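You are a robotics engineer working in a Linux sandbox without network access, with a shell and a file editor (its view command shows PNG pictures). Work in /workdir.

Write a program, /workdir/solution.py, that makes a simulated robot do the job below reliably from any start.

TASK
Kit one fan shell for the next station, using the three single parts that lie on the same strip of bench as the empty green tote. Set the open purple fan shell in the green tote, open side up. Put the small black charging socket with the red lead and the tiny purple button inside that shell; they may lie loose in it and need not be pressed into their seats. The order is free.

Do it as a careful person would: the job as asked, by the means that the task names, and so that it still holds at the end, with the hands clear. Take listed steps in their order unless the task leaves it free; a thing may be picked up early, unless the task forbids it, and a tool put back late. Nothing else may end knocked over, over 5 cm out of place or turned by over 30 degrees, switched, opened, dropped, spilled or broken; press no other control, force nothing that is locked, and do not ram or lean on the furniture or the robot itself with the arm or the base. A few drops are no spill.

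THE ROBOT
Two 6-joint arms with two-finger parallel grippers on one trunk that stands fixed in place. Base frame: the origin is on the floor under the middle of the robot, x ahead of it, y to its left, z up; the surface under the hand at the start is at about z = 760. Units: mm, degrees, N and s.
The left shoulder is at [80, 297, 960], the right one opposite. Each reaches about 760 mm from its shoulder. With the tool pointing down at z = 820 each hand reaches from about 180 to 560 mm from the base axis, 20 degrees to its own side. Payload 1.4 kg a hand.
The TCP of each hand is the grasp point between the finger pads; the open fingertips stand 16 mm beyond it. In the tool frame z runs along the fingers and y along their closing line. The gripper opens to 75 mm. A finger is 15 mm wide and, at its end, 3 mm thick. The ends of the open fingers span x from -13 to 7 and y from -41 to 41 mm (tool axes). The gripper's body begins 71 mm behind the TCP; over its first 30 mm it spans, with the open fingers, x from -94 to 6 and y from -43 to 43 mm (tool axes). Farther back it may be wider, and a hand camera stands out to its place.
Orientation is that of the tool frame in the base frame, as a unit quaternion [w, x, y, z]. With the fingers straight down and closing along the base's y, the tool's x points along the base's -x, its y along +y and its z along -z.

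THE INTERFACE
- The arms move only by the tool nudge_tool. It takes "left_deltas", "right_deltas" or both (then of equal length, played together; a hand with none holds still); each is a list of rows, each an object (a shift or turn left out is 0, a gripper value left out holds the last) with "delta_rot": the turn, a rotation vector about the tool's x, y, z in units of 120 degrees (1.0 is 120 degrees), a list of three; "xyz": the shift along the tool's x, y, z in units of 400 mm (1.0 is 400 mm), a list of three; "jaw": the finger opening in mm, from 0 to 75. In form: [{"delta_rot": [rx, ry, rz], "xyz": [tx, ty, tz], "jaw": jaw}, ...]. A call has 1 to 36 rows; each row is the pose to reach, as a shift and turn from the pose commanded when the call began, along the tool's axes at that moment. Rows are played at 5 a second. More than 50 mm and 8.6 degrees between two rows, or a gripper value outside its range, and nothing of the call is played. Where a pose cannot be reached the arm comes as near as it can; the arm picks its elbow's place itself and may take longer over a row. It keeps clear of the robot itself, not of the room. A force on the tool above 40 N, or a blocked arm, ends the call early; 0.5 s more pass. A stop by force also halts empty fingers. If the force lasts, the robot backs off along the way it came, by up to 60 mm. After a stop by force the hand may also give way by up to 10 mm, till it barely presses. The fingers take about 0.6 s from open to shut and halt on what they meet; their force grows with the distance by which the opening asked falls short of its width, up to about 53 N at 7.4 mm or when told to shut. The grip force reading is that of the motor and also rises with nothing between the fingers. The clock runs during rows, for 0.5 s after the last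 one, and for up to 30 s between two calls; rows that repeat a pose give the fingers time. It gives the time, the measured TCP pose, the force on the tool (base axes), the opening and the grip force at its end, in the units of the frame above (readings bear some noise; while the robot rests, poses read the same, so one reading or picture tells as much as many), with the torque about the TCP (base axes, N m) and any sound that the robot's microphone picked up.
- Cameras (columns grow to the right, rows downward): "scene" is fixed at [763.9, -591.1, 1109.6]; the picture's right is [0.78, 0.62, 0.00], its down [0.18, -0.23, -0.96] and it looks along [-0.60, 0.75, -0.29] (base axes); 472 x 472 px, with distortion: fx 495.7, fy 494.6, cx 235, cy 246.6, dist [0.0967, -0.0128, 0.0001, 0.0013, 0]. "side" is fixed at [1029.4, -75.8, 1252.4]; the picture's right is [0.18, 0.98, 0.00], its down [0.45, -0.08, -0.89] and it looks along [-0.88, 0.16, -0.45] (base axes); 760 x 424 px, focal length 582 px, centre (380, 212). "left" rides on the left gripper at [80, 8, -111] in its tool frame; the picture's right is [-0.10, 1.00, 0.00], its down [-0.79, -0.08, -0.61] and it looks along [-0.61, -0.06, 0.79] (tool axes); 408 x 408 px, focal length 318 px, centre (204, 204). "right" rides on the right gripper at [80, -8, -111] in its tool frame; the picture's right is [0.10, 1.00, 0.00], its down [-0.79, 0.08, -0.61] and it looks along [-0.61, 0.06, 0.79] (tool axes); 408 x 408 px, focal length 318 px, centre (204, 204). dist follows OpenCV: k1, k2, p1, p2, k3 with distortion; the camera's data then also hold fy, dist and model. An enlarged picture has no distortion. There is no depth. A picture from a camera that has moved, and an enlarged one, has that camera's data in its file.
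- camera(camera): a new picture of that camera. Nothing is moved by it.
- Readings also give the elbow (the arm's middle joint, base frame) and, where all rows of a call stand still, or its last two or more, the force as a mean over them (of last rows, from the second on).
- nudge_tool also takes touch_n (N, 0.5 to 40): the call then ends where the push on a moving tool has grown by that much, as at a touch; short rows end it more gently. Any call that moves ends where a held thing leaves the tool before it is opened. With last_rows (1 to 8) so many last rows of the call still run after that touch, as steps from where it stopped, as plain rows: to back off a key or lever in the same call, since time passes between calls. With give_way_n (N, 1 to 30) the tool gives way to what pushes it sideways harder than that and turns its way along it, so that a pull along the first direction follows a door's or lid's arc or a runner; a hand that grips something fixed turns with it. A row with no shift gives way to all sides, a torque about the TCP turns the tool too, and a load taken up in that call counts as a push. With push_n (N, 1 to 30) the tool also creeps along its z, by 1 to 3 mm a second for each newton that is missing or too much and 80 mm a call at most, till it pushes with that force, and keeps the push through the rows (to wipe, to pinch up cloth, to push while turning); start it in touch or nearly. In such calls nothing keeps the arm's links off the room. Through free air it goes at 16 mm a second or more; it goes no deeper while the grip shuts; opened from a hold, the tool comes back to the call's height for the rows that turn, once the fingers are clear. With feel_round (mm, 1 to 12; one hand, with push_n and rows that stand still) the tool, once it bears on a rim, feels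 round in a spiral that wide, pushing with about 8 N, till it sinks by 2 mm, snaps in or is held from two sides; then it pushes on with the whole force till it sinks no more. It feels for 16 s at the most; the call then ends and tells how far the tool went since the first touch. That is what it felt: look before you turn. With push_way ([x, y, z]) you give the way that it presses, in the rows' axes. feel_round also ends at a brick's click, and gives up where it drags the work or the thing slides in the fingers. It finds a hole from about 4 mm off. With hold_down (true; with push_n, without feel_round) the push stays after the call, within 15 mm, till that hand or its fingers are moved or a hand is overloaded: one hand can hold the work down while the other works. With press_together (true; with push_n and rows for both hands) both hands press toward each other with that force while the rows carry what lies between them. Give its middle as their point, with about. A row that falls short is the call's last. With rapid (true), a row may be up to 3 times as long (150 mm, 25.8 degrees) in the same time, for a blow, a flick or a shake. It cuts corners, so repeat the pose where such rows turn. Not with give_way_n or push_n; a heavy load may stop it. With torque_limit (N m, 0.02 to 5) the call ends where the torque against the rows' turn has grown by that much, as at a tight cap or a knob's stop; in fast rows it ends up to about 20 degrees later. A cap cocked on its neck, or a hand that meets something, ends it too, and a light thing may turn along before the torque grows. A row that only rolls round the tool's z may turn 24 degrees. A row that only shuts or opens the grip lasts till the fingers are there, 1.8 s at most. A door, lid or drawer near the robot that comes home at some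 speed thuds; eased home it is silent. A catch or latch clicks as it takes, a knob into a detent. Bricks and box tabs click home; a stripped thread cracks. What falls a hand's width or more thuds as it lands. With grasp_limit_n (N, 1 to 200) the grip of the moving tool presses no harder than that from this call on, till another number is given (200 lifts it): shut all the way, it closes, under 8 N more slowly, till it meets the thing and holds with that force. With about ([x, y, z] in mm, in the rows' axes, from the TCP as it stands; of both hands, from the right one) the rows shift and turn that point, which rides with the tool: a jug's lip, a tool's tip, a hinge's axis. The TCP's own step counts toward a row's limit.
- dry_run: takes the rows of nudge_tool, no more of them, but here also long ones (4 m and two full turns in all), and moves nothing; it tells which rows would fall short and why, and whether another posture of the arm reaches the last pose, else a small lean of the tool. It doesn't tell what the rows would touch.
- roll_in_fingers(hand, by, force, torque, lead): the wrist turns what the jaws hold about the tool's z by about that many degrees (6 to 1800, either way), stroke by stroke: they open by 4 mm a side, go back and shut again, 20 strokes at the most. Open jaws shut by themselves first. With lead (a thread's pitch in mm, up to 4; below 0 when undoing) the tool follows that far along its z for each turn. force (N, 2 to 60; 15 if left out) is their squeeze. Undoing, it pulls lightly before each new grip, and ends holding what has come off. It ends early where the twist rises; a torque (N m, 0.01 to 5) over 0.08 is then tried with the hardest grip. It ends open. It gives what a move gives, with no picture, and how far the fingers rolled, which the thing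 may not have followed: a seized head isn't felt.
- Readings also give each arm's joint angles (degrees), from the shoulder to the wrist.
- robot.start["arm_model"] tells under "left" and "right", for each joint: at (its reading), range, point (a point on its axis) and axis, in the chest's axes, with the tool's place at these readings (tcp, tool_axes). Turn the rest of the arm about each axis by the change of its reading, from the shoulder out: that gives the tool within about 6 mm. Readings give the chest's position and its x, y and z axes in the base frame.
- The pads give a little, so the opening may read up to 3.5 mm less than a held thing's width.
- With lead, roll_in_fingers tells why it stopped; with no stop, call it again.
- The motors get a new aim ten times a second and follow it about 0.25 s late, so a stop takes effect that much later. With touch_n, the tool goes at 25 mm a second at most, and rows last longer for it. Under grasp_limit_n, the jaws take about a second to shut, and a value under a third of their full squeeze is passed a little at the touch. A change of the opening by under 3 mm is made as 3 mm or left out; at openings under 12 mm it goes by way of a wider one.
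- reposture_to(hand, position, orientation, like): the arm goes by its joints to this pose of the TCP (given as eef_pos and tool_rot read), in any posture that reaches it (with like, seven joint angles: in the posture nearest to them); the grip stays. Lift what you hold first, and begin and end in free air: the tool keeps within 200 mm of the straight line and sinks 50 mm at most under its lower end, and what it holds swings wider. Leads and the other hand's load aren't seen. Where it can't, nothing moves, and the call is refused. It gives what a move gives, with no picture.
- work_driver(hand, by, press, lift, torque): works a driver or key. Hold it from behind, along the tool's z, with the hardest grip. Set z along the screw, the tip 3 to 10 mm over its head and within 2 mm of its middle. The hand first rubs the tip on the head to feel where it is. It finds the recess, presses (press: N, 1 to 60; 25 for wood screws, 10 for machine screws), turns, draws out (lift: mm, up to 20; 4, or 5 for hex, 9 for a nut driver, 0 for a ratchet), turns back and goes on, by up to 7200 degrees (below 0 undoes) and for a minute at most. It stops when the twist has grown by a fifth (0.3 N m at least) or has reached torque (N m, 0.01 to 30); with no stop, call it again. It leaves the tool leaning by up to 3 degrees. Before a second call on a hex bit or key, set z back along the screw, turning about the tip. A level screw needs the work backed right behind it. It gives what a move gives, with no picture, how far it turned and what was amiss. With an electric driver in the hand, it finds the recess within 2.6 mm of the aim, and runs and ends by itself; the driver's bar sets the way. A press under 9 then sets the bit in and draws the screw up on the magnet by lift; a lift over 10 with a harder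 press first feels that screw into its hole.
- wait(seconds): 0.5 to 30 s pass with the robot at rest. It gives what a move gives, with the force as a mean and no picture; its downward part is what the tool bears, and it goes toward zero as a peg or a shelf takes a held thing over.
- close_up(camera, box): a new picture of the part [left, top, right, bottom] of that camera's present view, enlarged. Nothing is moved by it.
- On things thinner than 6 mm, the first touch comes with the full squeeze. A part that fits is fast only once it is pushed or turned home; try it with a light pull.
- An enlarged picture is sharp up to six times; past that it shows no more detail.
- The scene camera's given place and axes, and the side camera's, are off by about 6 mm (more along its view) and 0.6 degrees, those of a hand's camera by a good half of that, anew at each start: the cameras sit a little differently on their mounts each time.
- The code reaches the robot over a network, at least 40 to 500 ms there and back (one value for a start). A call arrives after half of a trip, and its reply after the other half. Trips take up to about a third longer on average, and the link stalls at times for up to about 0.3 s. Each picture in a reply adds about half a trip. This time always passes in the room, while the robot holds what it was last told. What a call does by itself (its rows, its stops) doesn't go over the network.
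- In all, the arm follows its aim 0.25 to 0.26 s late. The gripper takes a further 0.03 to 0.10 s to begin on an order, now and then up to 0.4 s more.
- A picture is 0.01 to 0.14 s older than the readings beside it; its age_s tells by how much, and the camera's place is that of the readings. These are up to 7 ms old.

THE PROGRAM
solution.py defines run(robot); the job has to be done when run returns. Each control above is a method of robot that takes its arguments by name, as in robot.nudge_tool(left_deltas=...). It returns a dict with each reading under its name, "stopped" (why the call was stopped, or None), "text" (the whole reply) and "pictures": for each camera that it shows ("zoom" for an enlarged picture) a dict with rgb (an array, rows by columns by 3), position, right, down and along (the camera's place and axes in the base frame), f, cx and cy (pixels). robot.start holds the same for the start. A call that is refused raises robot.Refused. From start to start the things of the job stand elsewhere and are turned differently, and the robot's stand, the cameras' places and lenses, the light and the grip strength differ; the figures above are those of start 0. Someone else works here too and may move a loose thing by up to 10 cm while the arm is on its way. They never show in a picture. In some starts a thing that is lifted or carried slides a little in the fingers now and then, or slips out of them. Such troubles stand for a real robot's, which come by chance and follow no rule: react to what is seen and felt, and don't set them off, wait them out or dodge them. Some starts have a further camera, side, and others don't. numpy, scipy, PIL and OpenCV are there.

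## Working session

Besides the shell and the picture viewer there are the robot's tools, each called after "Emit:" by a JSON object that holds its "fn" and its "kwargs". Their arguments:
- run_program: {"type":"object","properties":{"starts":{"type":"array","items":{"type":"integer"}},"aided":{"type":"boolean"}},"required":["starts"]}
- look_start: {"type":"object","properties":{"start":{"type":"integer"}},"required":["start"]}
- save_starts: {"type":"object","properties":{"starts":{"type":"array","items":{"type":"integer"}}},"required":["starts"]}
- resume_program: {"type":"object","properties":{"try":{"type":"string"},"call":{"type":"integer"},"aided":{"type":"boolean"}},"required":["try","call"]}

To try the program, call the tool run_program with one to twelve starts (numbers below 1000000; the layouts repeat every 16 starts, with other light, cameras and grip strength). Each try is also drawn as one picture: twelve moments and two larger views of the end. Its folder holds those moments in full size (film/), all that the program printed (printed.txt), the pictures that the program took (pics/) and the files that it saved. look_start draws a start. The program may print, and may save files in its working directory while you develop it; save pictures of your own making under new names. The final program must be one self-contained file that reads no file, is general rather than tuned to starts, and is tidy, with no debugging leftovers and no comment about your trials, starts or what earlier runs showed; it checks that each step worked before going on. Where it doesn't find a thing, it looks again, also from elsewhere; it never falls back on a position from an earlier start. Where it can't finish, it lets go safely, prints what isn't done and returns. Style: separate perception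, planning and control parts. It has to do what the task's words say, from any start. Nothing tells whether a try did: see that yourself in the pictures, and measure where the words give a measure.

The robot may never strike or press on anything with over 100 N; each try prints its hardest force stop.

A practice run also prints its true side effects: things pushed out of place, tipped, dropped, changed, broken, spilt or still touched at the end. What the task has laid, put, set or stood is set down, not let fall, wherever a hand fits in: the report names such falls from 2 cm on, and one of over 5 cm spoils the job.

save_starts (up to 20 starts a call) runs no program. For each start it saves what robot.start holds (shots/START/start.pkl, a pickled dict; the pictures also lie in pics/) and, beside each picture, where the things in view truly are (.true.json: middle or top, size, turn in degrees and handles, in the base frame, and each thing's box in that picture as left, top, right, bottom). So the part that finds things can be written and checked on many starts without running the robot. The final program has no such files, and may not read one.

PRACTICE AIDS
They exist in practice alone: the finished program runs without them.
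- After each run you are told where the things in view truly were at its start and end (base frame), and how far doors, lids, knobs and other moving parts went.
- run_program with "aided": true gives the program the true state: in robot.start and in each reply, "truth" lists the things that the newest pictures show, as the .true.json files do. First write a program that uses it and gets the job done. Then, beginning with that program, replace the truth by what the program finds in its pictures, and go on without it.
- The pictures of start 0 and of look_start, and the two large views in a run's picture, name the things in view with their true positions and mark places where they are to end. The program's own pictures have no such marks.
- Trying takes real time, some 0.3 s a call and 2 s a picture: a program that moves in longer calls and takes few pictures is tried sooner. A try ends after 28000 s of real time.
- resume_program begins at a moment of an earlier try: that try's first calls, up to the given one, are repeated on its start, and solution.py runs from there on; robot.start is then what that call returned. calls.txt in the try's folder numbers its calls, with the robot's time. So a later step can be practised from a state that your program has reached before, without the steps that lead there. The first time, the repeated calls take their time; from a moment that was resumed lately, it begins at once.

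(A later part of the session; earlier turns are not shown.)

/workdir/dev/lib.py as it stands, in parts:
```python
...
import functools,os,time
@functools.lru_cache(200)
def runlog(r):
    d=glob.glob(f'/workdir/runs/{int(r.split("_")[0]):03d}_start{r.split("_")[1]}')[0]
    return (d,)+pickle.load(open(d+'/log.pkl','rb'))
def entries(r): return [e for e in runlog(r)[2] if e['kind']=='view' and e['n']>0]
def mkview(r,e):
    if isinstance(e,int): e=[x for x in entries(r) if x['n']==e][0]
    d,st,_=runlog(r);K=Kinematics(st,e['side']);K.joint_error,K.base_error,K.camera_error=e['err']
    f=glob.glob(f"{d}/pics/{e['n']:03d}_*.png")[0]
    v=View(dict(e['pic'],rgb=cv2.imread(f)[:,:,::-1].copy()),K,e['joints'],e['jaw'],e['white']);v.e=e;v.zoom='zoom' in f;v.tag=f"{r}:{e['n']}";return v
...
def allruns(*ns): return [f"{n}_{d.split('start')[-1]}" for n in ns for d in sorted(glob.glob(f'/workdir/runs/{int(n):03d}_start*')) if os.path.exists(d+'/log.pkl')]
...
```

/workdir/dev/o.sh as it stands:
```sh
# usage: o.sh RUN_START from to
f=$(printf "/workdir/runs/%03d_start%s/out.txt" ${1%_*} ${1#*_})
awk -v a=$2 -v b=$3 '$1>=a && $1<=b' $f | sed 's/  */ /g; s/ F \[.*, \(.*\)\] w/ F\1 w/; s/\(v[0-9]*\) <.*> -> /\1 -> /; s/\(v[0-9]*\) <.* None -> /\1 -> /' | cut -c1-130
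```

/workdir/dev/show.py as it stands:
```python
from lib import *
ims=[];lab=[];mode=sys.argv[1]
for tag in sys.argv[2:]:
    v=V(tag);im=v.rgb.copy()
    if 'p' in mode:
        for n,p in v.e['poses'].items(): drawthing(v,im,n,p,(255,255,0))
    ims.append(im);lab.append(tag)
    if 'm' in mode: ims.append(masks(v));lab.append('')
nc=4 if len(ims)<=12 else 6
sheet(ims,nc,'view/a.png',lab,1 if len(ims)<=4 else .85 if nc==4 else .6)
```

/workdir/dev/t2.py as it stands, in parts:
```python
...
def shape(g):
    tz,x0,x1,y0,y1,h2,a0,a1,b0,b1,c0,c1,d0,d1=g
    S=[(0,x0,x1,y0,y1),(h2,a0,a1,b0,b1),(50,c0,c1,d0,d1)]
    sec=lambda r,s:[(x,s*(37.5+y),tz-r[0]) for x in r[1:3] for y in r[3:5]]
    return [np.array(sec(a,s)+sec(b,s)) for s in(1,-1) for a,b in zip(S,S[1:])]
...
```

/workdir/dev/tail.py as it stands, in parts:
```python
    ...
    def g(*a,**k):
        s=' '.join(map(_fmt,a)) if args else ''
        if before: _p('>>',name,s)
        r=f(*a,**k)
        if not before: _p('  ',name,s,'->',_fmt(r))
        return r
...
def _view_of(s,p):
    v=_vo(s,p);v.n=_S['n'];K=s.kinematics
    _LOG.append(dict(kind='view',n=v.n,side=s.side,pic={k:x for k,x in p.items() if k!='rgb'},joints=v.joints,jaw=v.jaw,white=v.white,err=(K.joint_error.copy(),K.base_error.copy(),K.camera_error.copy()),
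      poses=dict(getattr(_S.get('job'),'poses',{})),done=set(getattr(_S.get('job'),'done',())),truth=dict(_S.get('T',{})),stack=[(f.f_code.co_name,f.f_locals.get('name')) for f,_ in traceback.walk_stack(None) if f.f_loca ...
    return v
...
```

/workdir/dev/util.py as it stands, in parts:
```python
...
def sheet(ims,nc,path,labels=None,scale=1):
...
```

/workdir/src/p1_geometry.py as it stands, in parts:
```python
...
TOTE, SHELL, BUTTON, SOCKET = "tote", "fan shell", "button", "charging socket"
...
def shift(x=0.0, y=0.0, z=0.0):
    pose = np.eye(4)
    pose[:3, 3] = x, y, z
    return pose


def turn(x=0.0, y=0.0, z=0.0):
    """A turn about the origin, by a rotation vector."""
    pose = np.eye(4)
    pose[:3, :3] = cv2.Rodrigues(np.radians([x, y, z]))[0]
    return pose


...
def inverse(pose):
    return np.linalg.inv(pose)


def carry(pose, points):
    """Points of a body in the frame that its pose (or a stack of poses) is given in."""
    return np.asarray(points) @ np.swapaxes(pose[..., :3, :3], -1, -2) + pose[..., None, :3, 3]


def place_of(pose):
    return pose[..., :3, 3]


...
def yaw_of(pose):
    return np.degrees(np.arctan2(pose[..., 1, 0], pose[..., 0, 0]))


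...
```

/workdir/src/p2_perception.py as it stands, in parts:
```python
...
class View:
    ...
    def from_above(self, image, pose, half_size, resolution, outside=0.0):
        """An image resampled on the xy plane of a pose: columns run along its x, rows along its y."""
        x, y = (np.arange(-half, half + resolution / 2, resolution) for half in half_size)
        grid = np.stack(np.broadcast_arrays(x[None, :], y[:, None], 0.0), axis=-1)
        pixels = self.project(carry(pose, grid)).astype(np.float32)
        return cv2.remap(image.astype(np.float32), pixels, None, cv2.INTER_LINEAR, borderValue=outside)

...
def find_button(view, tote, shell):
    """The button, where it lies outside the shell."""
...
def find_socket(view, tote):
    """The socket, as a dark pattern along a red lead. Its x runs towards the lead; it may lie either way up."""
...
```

```bash
cd /workdir && grep "has_moved.*True" runs/008_start3/out.txt | head -1; python dev/show.py p 8_3:111 8_4:146 8_4:240 8_5:64 8_5:163 8_5:176 8_6:143 8_6:180 8_8:161 8_9:32 8_9:131 8_3:$(grep "has_moved.*True" runs/008_start3/out.txt | head -1 | grep -o "v[0-9][0-9]*" | tr -d v); bash dev/o.sh 8_7 120 182 | grep -v "find_shell.*None"
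```

```text
 202.6    tote_has_moved v134 <[385.9, 11.9, 760.0] y178 t0> -> True
 120.8 jaw 71 26 -> 26.1 0.1
 121.8 g 72 l [312.5 226. 773. ] miss [-2.8 -1.6 -2.5] F3.8 w 26.1
 122.9 g 73 l [312.5 226. 773. ] miss [ 2.6 -0.9 1.1] F-1.8 w 26.1
 123.9 g 74 l [312.5 226. 773. ] miss [ 2.5 -0.4 1.3] F-1.5 w 26.1
 125.0 g 75 l [312.5 226. 773. ] miss [-0.2 0.3 0.3] F-1.7 w 26.1
 126.0 g 76 l [312.5 226. 770.3] miss [-2. -0.5 -1.1] F1.2 w 26.1
 127.0 g 77 l [312.5 226. 766.2] miss [-3.6 1.1 -2. ] F0.6 w 26.1
 128.1 g 78 l [312.5 226. 761.2] miss [-0.3 -0.3 -0.9] F2.8 w 26.1
 129.1 g 79 l [312.5 226. 757.3] miss [ 0.1 -0.4 2.5] F8.3 w 26.1
 130.3 g 80 l [312.5 225.6 756.8] miss [-0.2 -0.1 2.8] F11.4 w 26.1
 130.3 touch_down left <[312.5, 226.0, 775.0] y-114 t0> -> -0.42
 130.3 find_button v81 -> Fit(<[313.1, 227.3, 760.0] y60 t0> m0.57 o0.82 s1.03)
 132.8 TRUE small button ([315.0, 234.0, 763.0], 69.0)
 132.8 STOP 82 stopped in row 2 (left hand): the force on the tool passed its limit at 40 N (the readings are from after the stop)
 132.8 !! SETBACK 82 stopped in row 2 (left hand): the force on the tool passed its limit at 40 N (the readings are from after the
 132.8 >> let_go 
 134.1 TRUE small button ([317.0, 233.0, 798.0], 69.0)
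 134.1 g 83 l [309.6 226.1 796.4] miss [ 3.8 -0.4 0.6] F-1.7 w 7.6
 135.3 TRUE small button ([314.0, 234.0, 844.0], 69.0)
 135.3 g 84 l [313.3 225.8 842. ] miss [-2.2 -0.5 0.6] F-2.0 w 7.6
 136.5 TRUE small button ([315.0, 234.0, 762.0], 69.0)
 136.5 jaw 85 75.0 -> 74.6 0.0
 136.5 >> measure button
 140.3 g 86 l [332.5 221.8 850.5] miss [-0.7 -1.7 -2.7] F-0.7 w 74.6
 140.3 tote_has_moved v87 -> False
 140.3 find_button v87 -> Fit(<[312.2, 232.7, 760.0] y4 t0> m0.77 o0.73 s1.15)
 140.3 find_button v88 -> Fit(<[311.2, 232.4, 760.0] y68 t0> m1.00 o0.93 s1.03)
 140.3 choose_grip -> [0.0, 0.0, 180.0, 0.0, 0.0]
 140.3 >> pick button [0.0, 0.0, 180.0, 0.0, 0.0]
 148.7 g 89 l [311.8 233.8 842. ] miss [-0.7 -0. -0.4] F-0.5 w 74.6
 148.7 tote_has_moved v90 -> False
 148.7 find_button v91 -> Fit(<[314.8, 231.0, 760.0] y69 t0> m0.91 o0.87 s1.03)
 150.4 g 92 l [315.4 232.4 795. ] miss [-3.9 0.4 -3.8] F2.8 w 74.6
 151.4 g 93 l [315.4 232.4 795. ] miss [-1.6 1.2 -0.4] F-2.1 w 74.6
 151.4 find_button v94 -> Fit(<[314.7, 232.2, 760.0] y66 t0> m0.85 o0.87 s1.03)
 155.3 jaw 95 26 -> 25.7 0.1
 156.3 g 96 l [315.3 233.6 773. ] miss [-8.3 2.8 -4.2] F1.7 w 25.7
 157.4 g 97 l [315.3 233.6 773. ] miss [0.3 0.5 0.9] F-3.7 w 25.7
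 158.4 g 98 l [315.3 233.6 770.9] miss [-4.5 1.6 -3.9] F3.2 w 25.7
 159.4 g 99 l [315.3 233.6 764.1] miss [-4.1 2.3 -3.2] F2.8 w 25.4
 160.5 g 100 l [315.3 233.6 757.9] miss [-4.3 2.1 2.3] F9.9 w 25.4
 161.5 g 101 l [310.9 235.7 757.2] miss [0.1 0.2 2.8] F13.3 w 25.4
 161.5 touch_down left <[315.3, 233.6, 775.0] y68 t0> -> 0.01
 161.5 find_button v102 -> Fit(<[314.4, 232.9, 760.0] y68 t0> m0.73 o0.84 s1.03)
 162.8 g 103 l [315. 234.3 768. ] miss [ 0.1 -0.7 -6.5] F-2.2 w 25.7
 163.8 g 104 l [315. 234.3 768. ] miss [ 4.8 -2.2 0.5] F-2.6 w 25.7
 164.9 g 105 l [315. 234.3 768. ] miss [ 0.9 -0.4 -0.7] F1.7 w 25.7
 165.9 g 106 l [315. 234.3 764.3] miss [-3.8 1. -2. ] F2.3 w 25.7
 167.0 g 107 l [315. 234.3 759.3] miss [-3.6 1.8 1.3] F5.5 w 25.4
 168.0 g 108 l [315. 234.3 757.5] miss [-3.4 1.3 2.9] F8.2 w 25.4
 169.1 g 109 l [311.6 235.7 757.5] miss [0. 0.4 2.6] F12.4 w 25.4
 169.1 touch_down left <[315.0, 234.3, 775.0] y68 t0> -> 0.08
 169.1 find_button v110 -> Fit(<[314.4, 233.3, 760.0] y67 t0> m0.79 o0.84 s1.03)
 170.4 TRUE small button ([316.0, 233.0, 762.0], 69.0)
 170.4 g 111 l [315. 234.7 768. ] miss [ 8.4 -4.5 -3.6] F-1.0 w 25.7
 171.4 g 112 l [315. 234.7 768. ] miss [ 0.5 1.3 -0.6] F-3.1 w 25.7
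 172.5 g 113 l [315. 234.7 764.4] miss [-4. 1.4 -3.6] F1.2 w 25.7
 173.5 g 114 l [315. 234.7 757.8] miss [-3.8 2. 2.5] F8.9 w 25.4
 174.5 g 115 l [311.2 236.6 757.3] miss [-0.1 0.2 2.7] F13.6 w 25.4
 174.5 touch_down left <[315.0, 234.7, 775.0] y68 t0> -> 0.00
 174.5 find_button v116 -> Fit(<[315.4, 233.0, 760.0] y68 t0> m0.76 o0.84 s1.03)
 175.8 g 117 l [316. 234.4 768. ] miss [ 1. -0.7 -5. ] F-2.3 w 25.7
 176.8 g 118 l [316. 234.4 768. ] miss [ 5.9 -1.6 0.7] F-3.0 w 25.7
 177.9 g 119 l [316. 234.4 768. ] miss [-0.6 0.5 -2.1] F0.9 w 25.7
 180.1 TRUE small button ([314.0, 234.0, 762.0], 69.0)
 180.1 jaw 120 0 -> 0.0 18.8
 181.1 jaw 121 26 -> 26.1 0.2
 181.1 !! SETBACK 121 the fingers missed the button
 181.1 >> let_go Traceback (most recent call last):
  File "/workdir/dev/show.py", line 4, in <module>
    v=V(tag);im=v.rgb.copy()
  File "/workdir/dev/lib.py", line 28, in V
    def V(tag): r,n=tag.split(':');return mkview(r,int(n))
                                          ~~~~~~^^^^^^^^^^
  File "/workdir/dev/lib.py", line 26, in mkview
    f=glob.glob(f"{d}/pics/{e['n']:03d}_*.png")[0]
      ~~~~~~~~~~~~~~~~~~~~~~~~~~~~~~~~~~~~~~~~~^^^
IndexError: list index out of range
```

View /workdir/view/a.png

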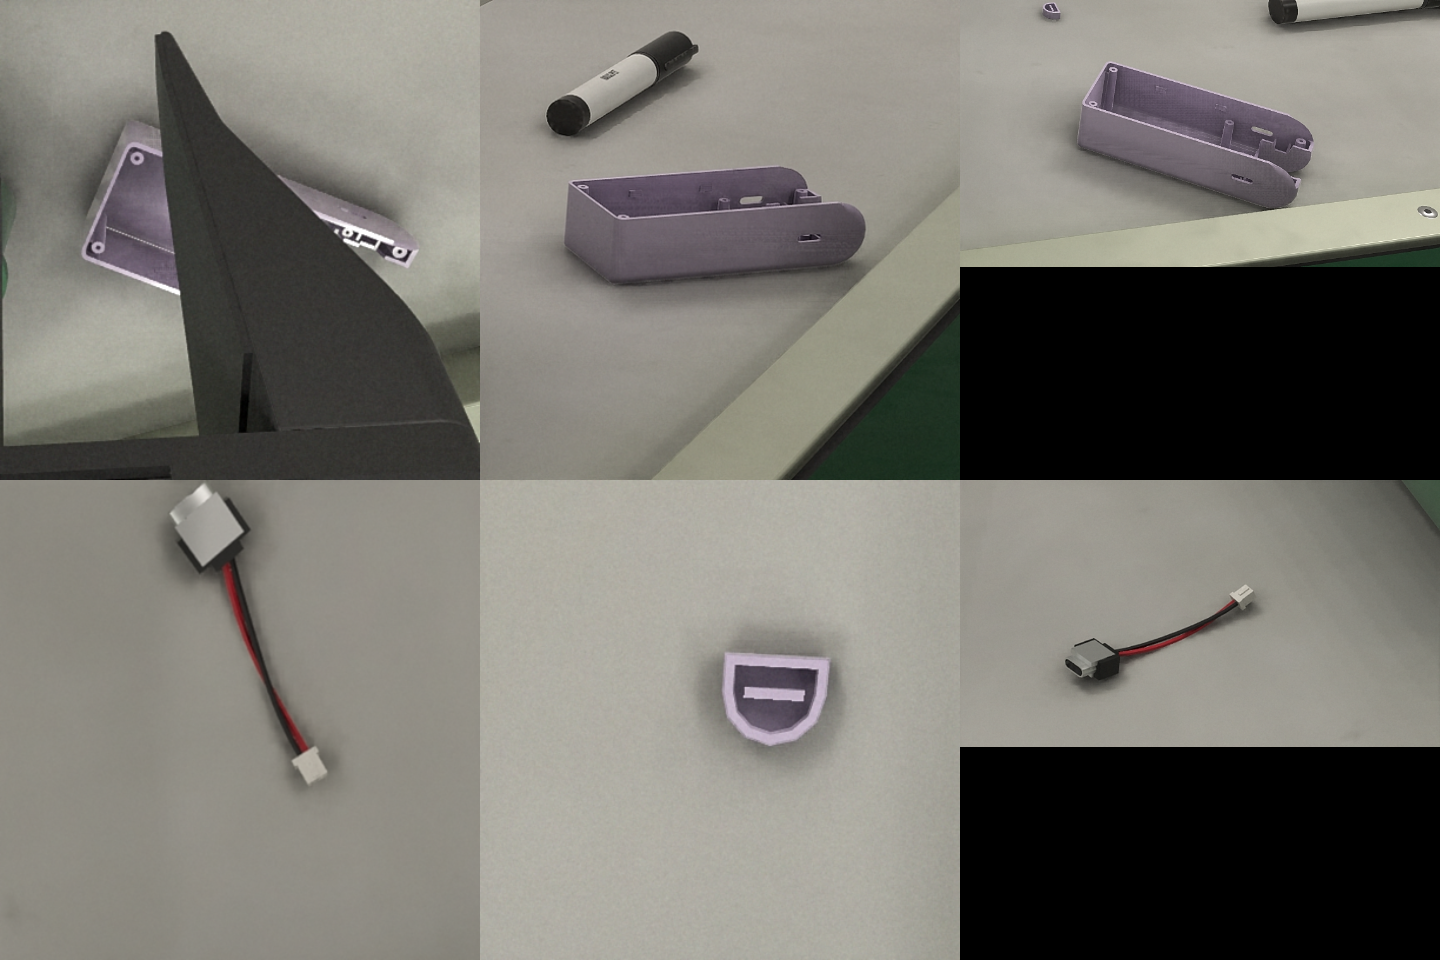

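```bash
cd /workdir && ls runs/008_start4/pics/*.png | xargs -n1 basename | tr '\n' ' '; python - <<'E'
import sys;sys.path.insert(0,'dev')
from lib import *
print([e['n'] for e in entries('8_4')])
E
head -8 runs/008_start4/calls.txt | cut -c1-100
```

```text
000_left.png 000_right.png 000_scene.png 000_side.png 003_right.png 006_right.png 008_right.png 011_right.png 013_right.png 016_right.png 020_left.png 022_left.png 025_left.png 028_left.png 030_left.png 033_left.png 035_left.png 036_zoom.png 039_left.png 040_zoom.png 042_zoom.png 054_left.png 070_left.png 071_zoom.png 074_left.png 076_left.png 077_zoom.png 080_left.png 081_zoom.png 083_zoom.png 095_zoom.png 101_left.png 102_zoom.png 104_zoom.png 120_left.png 121_zoom.png 124_right.png 127_right.png 130_left.png 134_right.png 136_right.png 137_zoom.png 140_right.png 141_zoom.png 143_zoom.png 153_zoom.png 164_zoom.png 170_right.png 171_zoom.png 173_zoom.png 190_right.png 191_zoom.png 193_right.png 194_zoom.png 196_zoom.png 207_zoom.png 213_right.png 214_zoom.png 216_zoom.png 231_right.png 232_zoom.png 235_right.png 236_zoom.png 238_zoom.png 247_zoom.png 253_right.png 254_zoom.png 256_zoom.png 271_right.png 272_zoom.png 275_right.png 276_zoom.png 279_right.png 280_zoom.png 282_right.png 283_zoom.png [3, 5, 7, 9, 11, 13, 16, 18, 20, 22, 24, 26, 28, 29, 31, 32, 34, 44, 57, 58, 60, 62, 63, 65, 66, 68, 78, 83, 84, 86, 99, 100, 103, 105, 108, 111, 113, 114, 116, 117, 119, 128, 138, 143, 144, 146, 161, 162, 164, 165, 167, 177, 182, 183, 185, 199, 200, 202, 203, 205, 214, 219, 220, 222, 236, 237, 239, 240, 243, 244, 246, 247]
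1 1.9 s nudge_tool
2 4.2 s nudge_tool
3 4.3 s camera
4 5.7 s nudge_tool
5 5.8 s camera
6 9.4 s nudge_tool
7 9.6 s camera
8 15.7 s nudge_tool
```

```bash
cd /workdir && python - <<'E'
p='dev/lib.py';s=open(p).read()
s=s.replace('''glob.glob(f"{d}/pics/{e['n']:03d}_*.png")[0]''','''sorted((x for x in glob.glob(f"{d}/pics/*.png") if '/000_' not in x),key=lambda x:int(x.split('/')[-1].split('_')[0]))[[x['n'] for x in entries(r)].index(e['n'])]''')
open(p,'w').write(s)
E
python dev/show.py p 8_3:111 8_4:146 8_4:240 8_5:64 8_5:163 8_5:176 8_6:143 8_6:180 8_8:161 8_9:32 8_9:131 8_3:134; ls runs/008_start4/pics/*.png | wc -l
```

```text
76
```

View /workdir/view/a.png

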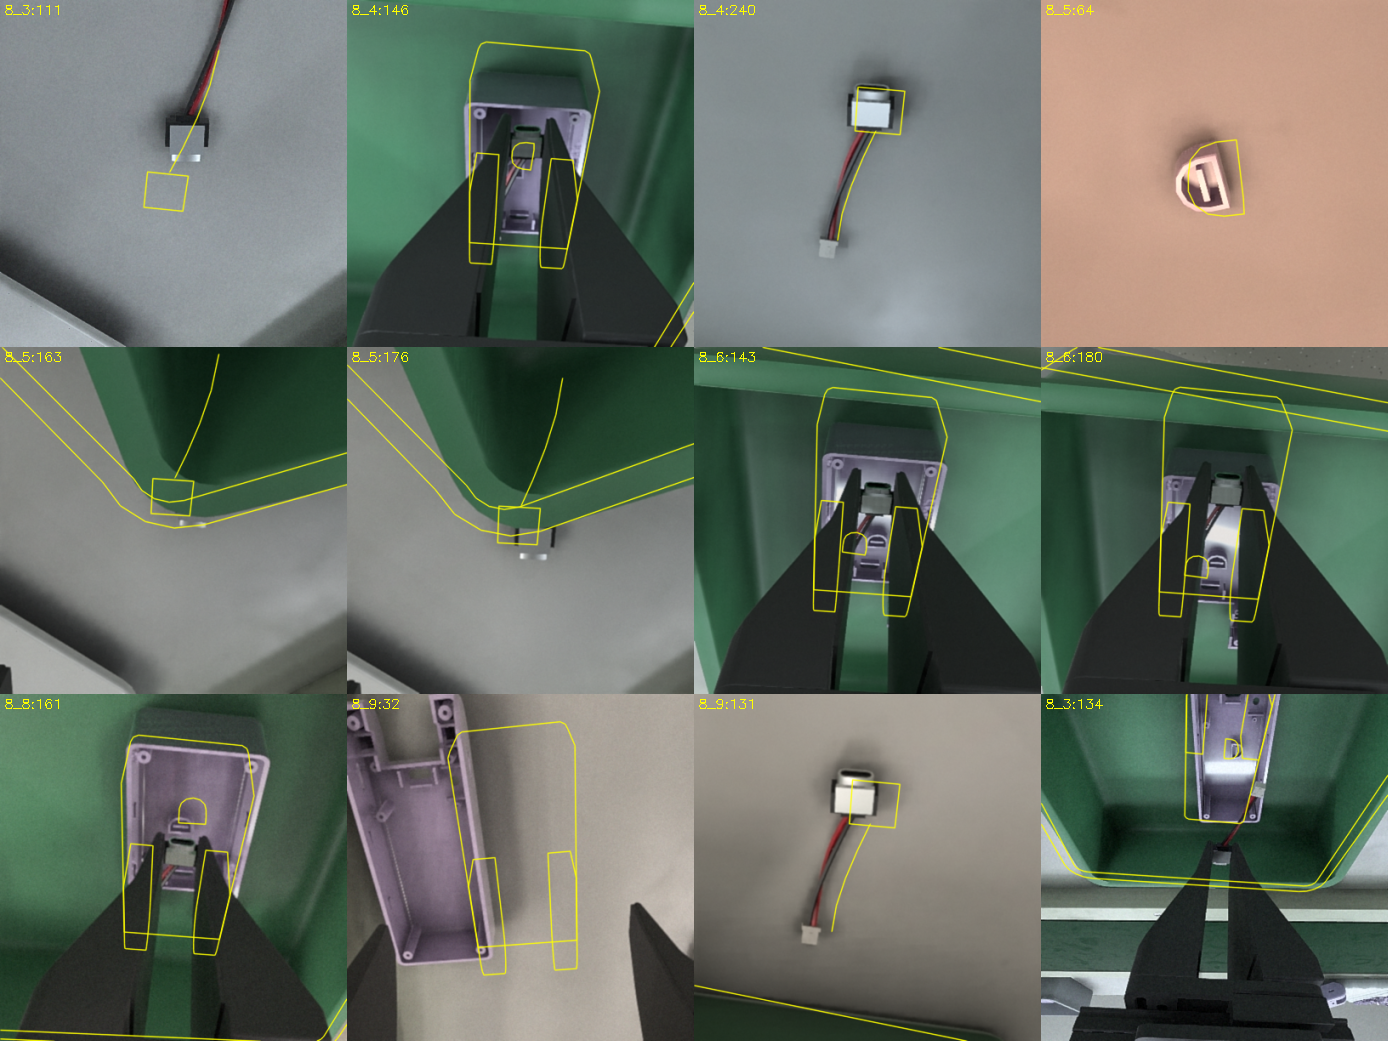

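```bash
cd /workdir && cat >> dev/lib.py <<'E'
def subject(e):
    st=dict((a,b) for a,b in reversed(e['stack']) if a in('follow','measure','search','calibrate','inspect'))
    for k in('calibrate','follow','search','measure'):
        if k in st: return k,st[k]
    return ('inspect',SHELL) if 'inspect' in st else ('hover',None)
def select(runs,name,kinds=('follow','measure')):
    for r in runs:
        for e in entries(r):
            k,n=subject(e)
            if k in kinds and n==name: yield r,e
def iszoom(e): return e['pic']['f']>330 or abs(e['pic']['cx']-204)>1
E
cat > dev/t9.py <<'E'
from lib import *
ims=[];lab=[]
for r in allruns(7,8):
    es=[e for _,e in select([r],SHELL) if iszoom(e) and SHELL in e['done']]
    m=[e for e in es if subject(e)[0]=='measure'];f=[e for e in es if subject(e)[0]=='follow']
    for e in (m[-1],f[1]):
        v=mkview(r,e);ims.append(v.rgb);lab.append(v.tag)
sheet(ims,6,'view/a.png',lab,.62)
E
python dev/t9.py
```

```text
Traceback (most recent call last):
  File "/workdir/dev/t9.py", line 6, in <module>
    for e in (m[-1],f[1]):
              ~^^^^
IndexError: list index out of range
```

View /workdir/view/a.png

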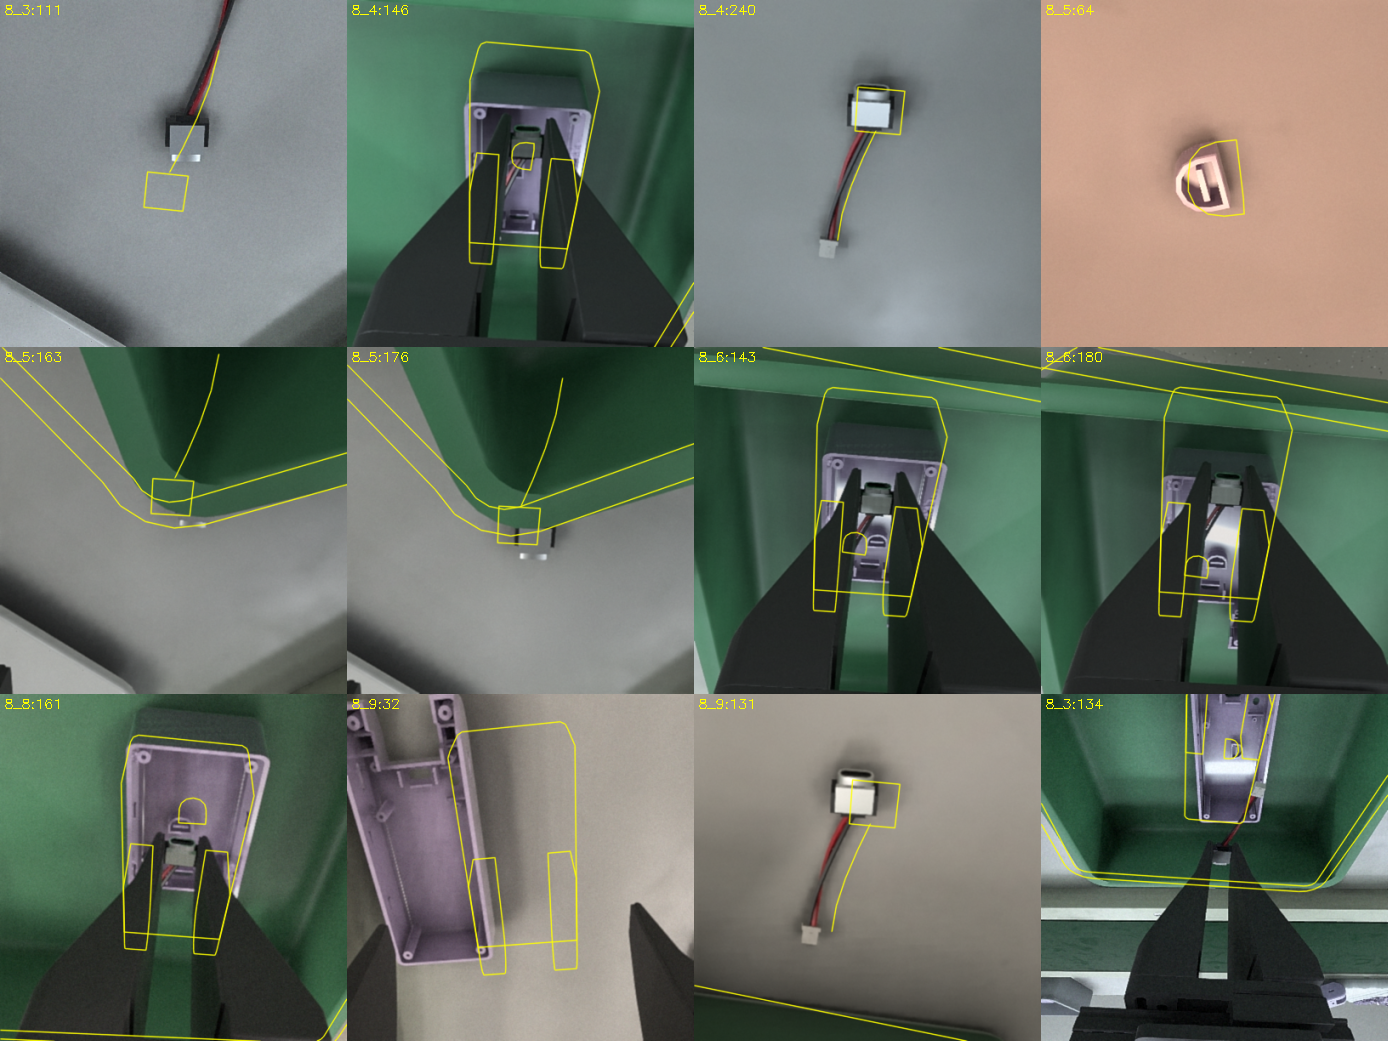

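```bash
cd /workdir && echo "if os.path.exists('/workdir/view/a.png'): os.remove('/workdir/view/a.png')" >> dev/lib.py; python - <<'E'
import sys;sys.path.insert(0,'dev')
from lib import *
for e in entries('8_2')[12:20]: print(e['n'],e['stack'],e['done'],e['pic']['f'])
E
```

```text
34 [('measure', 'fan shell'), ('work', None)] set() 317.8
35 [('work', None)] set() 600.3
38 [('work', None)] set() 317.8
39 [('follow', 'fan shell'), ('pick', 'fan shell'), ('work', None)] set() 544.8
41 [('follow', 'fan shell'), ('pick', 'fan shell'), ('work', None)] set() 469.8
52 [('work', None)] set() 317.8
69 [('measure', 'fan shell'), ('inspect', None), ('work', None)] {'fan shell'} 317.8
70 [('inspect', None), ('work', None)] {'fan shell'} 594.8
```

```bash
cd /workdir && sed -i 's/traceback.walk_stack(None)/traceback.walk_stack(sys._getframe())/' dev/tail.py && python - <<'E'
p='dev/lib.py';s=open(p).read()
s=s.replace('''def entries(r): return [e for e in runlog(r)[2] if e['kind']=='view' and e['n']>0]''','''@functools.lru_cache(200)
def entries(r):
    es=[e for e in runlog(r)[2] if e['kind']=='view' and e['n']>0]
    if int(r.split('_')[0])<=8:
        for a,b in zip(es,es[1:]):
            if b['pic']['f']>330 and not any(x[0]=='follow' for x in b['stack']): b['stack']=a['stack']
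    return es''')
open(p,'w').write(s)
E
python dev/t9.py
```

```text
Traceback (most recent call last):
  File "/workdir/dev/t9.py", line 6, in <module>
    for e in (m[-1],f[1]):
                    ~^^^
IndexError: list index out of range
```

View /workdir/view/a.png

```text
The path /workdir/view/a.png does not exist. Please provide a valid path.
```

```bash
cd /workdir && python - <<'E'
import sys;sys.path.insert(0,'dev')
from lib import *
for e in entries('8_2')[26:34]: print(e['n'],e['stack'],e['pic']['f'])
E
```

```text
97 [('follow', 'button'), ('pick', 'button'), ('work', None)] 997.5
102 [('work', None)] 317.8
103 [('work', None)] 527.1
105 [('work', None)] 444.1
125 [('measure', 'fan shell'), ('inspect', None), ('work', None)] 317.8
126 [('measure', 'fan shell'), ('inspect', None), ('work', None)] 617.5
130 [('search', 'charging socket'), ('measure', 'charging socket'), ('work', None)] 317.8
132 [('search', 'charging socket'), ('measure', 'charging socket'), ('work', None)] 317.8
```

```bash
cd /workdir && python - <<'E'
p='dev/lib.py';s=open(p).read()
s=s.replace("b['stack']=a['stack']\n","b['stack']=a['stack'] if any(x[0]=='measure' for x in a['stack']) else [('follow',SHELL)]\n")
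open(p,'w').write(s)
E
python dev/t9.py
```

```text
(no output)
```

View /workdir/view/a.png

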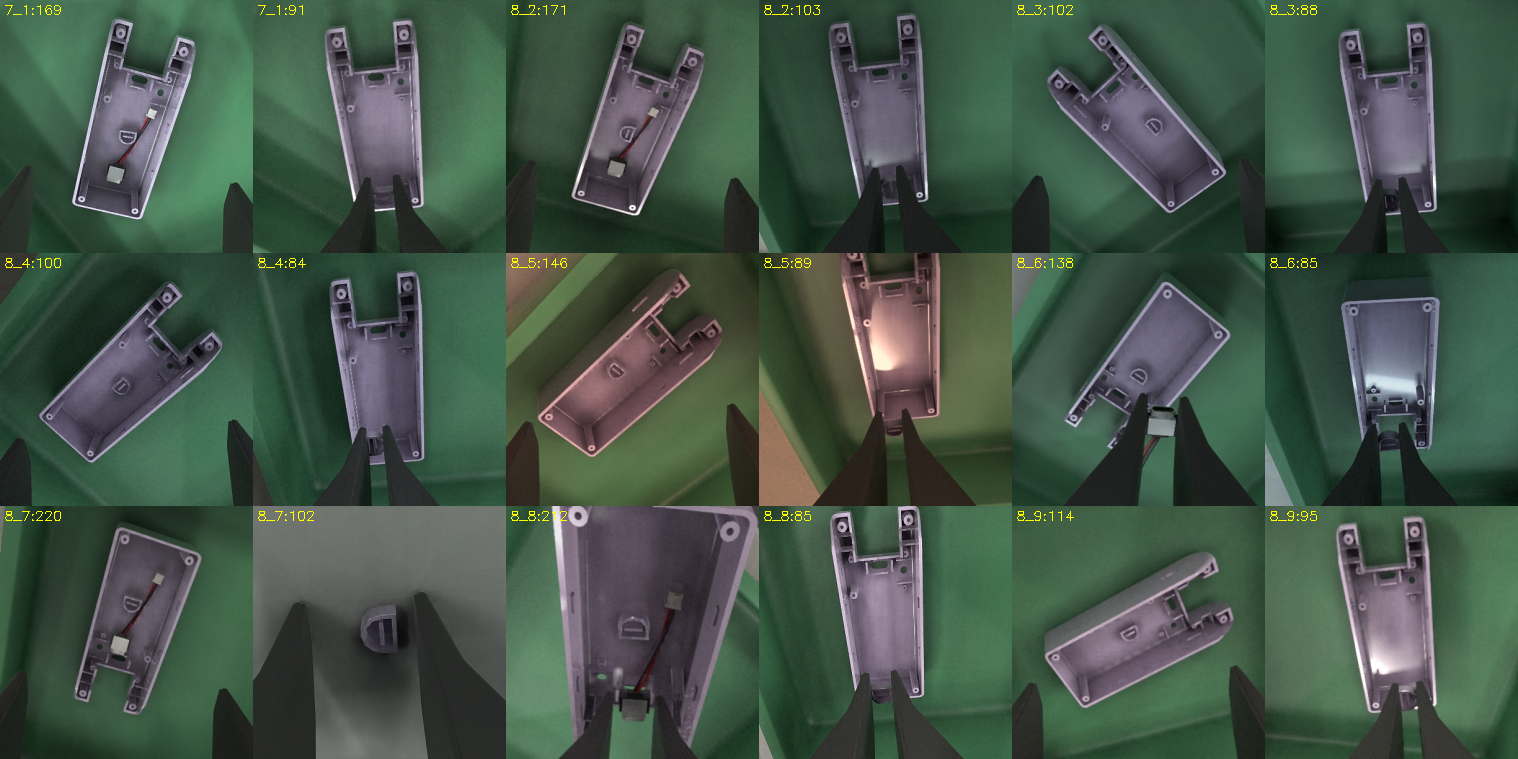

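```bash
cd /workdir && cat > dev/t10.py <<'E'
from lib import *
res=.5
def grid(h): return np.meshgrid(*(np.arange(-a,a+res/2,res) for a in h))
x,y=grid((58,28))
rim=((abs(abs(y)-21.2)<.8)&(x>-52)&(x<40))|((abs(x+51.7)<.8)&(abs(y)<21.5))
pat=cv2.GaussianBlur(rim.astype(np.float32),(0,0),1.5)
acc={z:[] for z in (27,21,14,2)}
for r,e in select(allruns(7,8),SHELL):
    if not iszoom(e) or SHELL not in e['done']: continue
    v=mkview(r,e);g=e['poses'][SHELL];best=None
    if abs((yaw_of(g)-e['truth'][SHELL][1]+180)%360-180)>20: print('flip',v.tag);continue
    for a in np.arange(-4,4.1,.5):
        F=g@turn(z=a)@shift(z=27);im=v.from_above(np.log(v.brightness+15),F,(76,46),res)
        t=np.minimum(cv2.morphologyEx(im,cv2.MORPH_TOPHAT,cv2.getStructuringElement(2,(9,9))),.3)
        _,s,_,c=cv2.minMaxLoc(cv2.matchTemplate(t,pat,cv2.TM_CCOEFF))
        if best is None or s>best[0]: best=s,F@shift(*(np.array(c)*res-18),-27)
    if v.from_above(v.hand,best[1],(52,22),2,1).mean()>.03: continue
    for z in acc:
        im=v.from_above(v.brightness,best[1]@shift(z=z),(60,30),.2);acc[z].append(im/im[100:200,150:400].mean())
ims=[]
for z in acc:
    im=cv2.cvtColor(np.clip((np.mean(acc[z],0)-.4)*220,0,255).astype(np.uint8),8)
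    for k in range(0,601,50): im[:6,k]=im[-6:,k]=(255,0,0)
    for k in range(0,301,50): im[k,:6]=im[k,-6:]=(255,0,0)
    ims.append(im)
print(len(acc[2]));sheet(ims,2,'view/a.png',list(acc))
E
python dev/t10.py
```

```text
flip 8_7:190
flip 8_7:196
flip 8_8:191
flip 8_8:197
flip 8_8:199
flip 8_8:212
24
```

View /workdir/view/a.png

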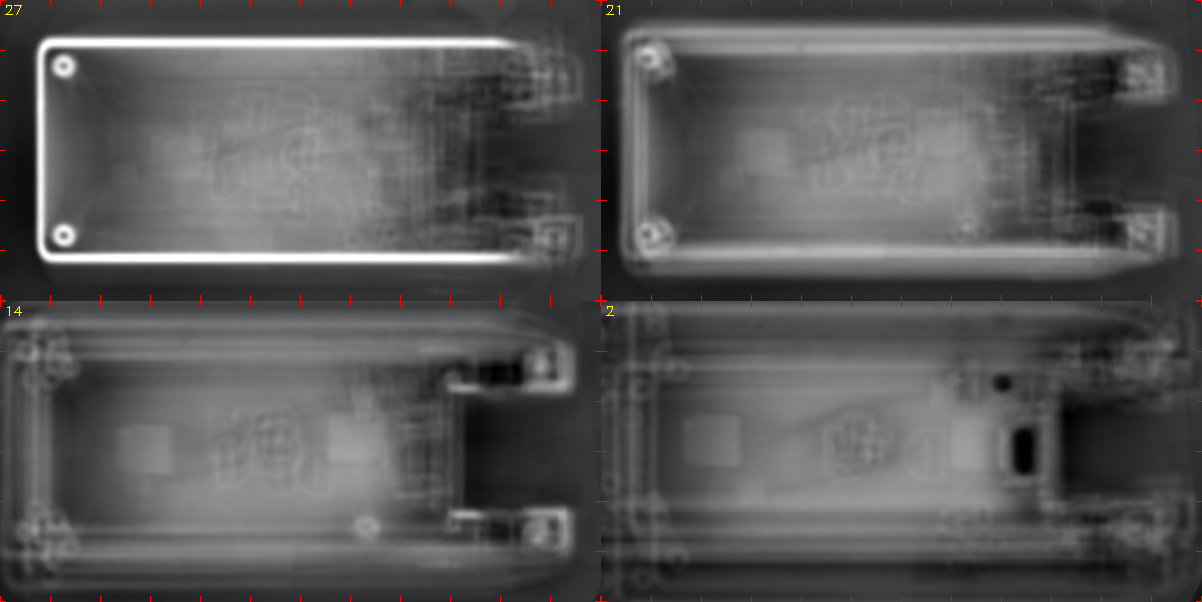

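```bash
cd /workdir && cat > dev/t11.py <<'E'
from lib import *
ims=[];lab=[]
def ticks(im,step):
    for k in range(0,im.shape[1],step): im[:5,k]=im[-5:,k]=(255,0,0)
    for k in range(0,im.shape[0],step): im[k,:5]=im[k,-5:]=(255,0,0)
    return im
def rectified(v,F,h,res): return np.dstack([v.from_above(v.rgb[...,c],F,h,res) for c in range(3)]).astype(np.uint8)
for r in ('7_1','8_4','8_6','8_8'):
    es=[e for _,e in select([r],SOCKET) if iszoom(e)]
    for e in (es[0],es[3]):
        v=mkview(r,e);f=find_socket(v,e['poses'][TOTE])
        if not f: continue
        c=carry(inverse(f.pose),[place_of(v.camera)])[0]
        ims.append(ticks(rectified(v,f.pose@shift(20,0,4),(35,15),.125),40));lab.append(v.tag+str((c[:2]/c[2]).round(2)))
for r in ('7_1','8_2'):
  row=[]
  for e in [e for _,e in select([r],BUTTON) if iszoom(e)][0:3:2]:
    v=mkview(r,e);f=find_button(v,e['poses'][TOTE],None);row.append(ticks(rectified(v,f.pose@shift(0,0,5),(10,10),1/12),60))
  ims.append(np.hstack(row));lab.append('')
sheet(ims,2,'view/a.png',lab)
E
python dev/t11.py
```

```text
Traceback (most recent call last):
  File "/workdir/dev/t11.py", line 10, in <module>
    for e in (es[0],es[3]):
                    ~~^^^
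IndexError: list index out of range
```

View /workdir/view/a.png

```text
The path /workdir/view/a.png does not exist. Please provide a valid path.
```

```bash
cd /workdir && sed -i 's/es\[0\],es\[3\]/es[0],es[min(3,len(es)-1)]/' dev/t11.py && python dev/t11.py
```

```text
(no output)
```

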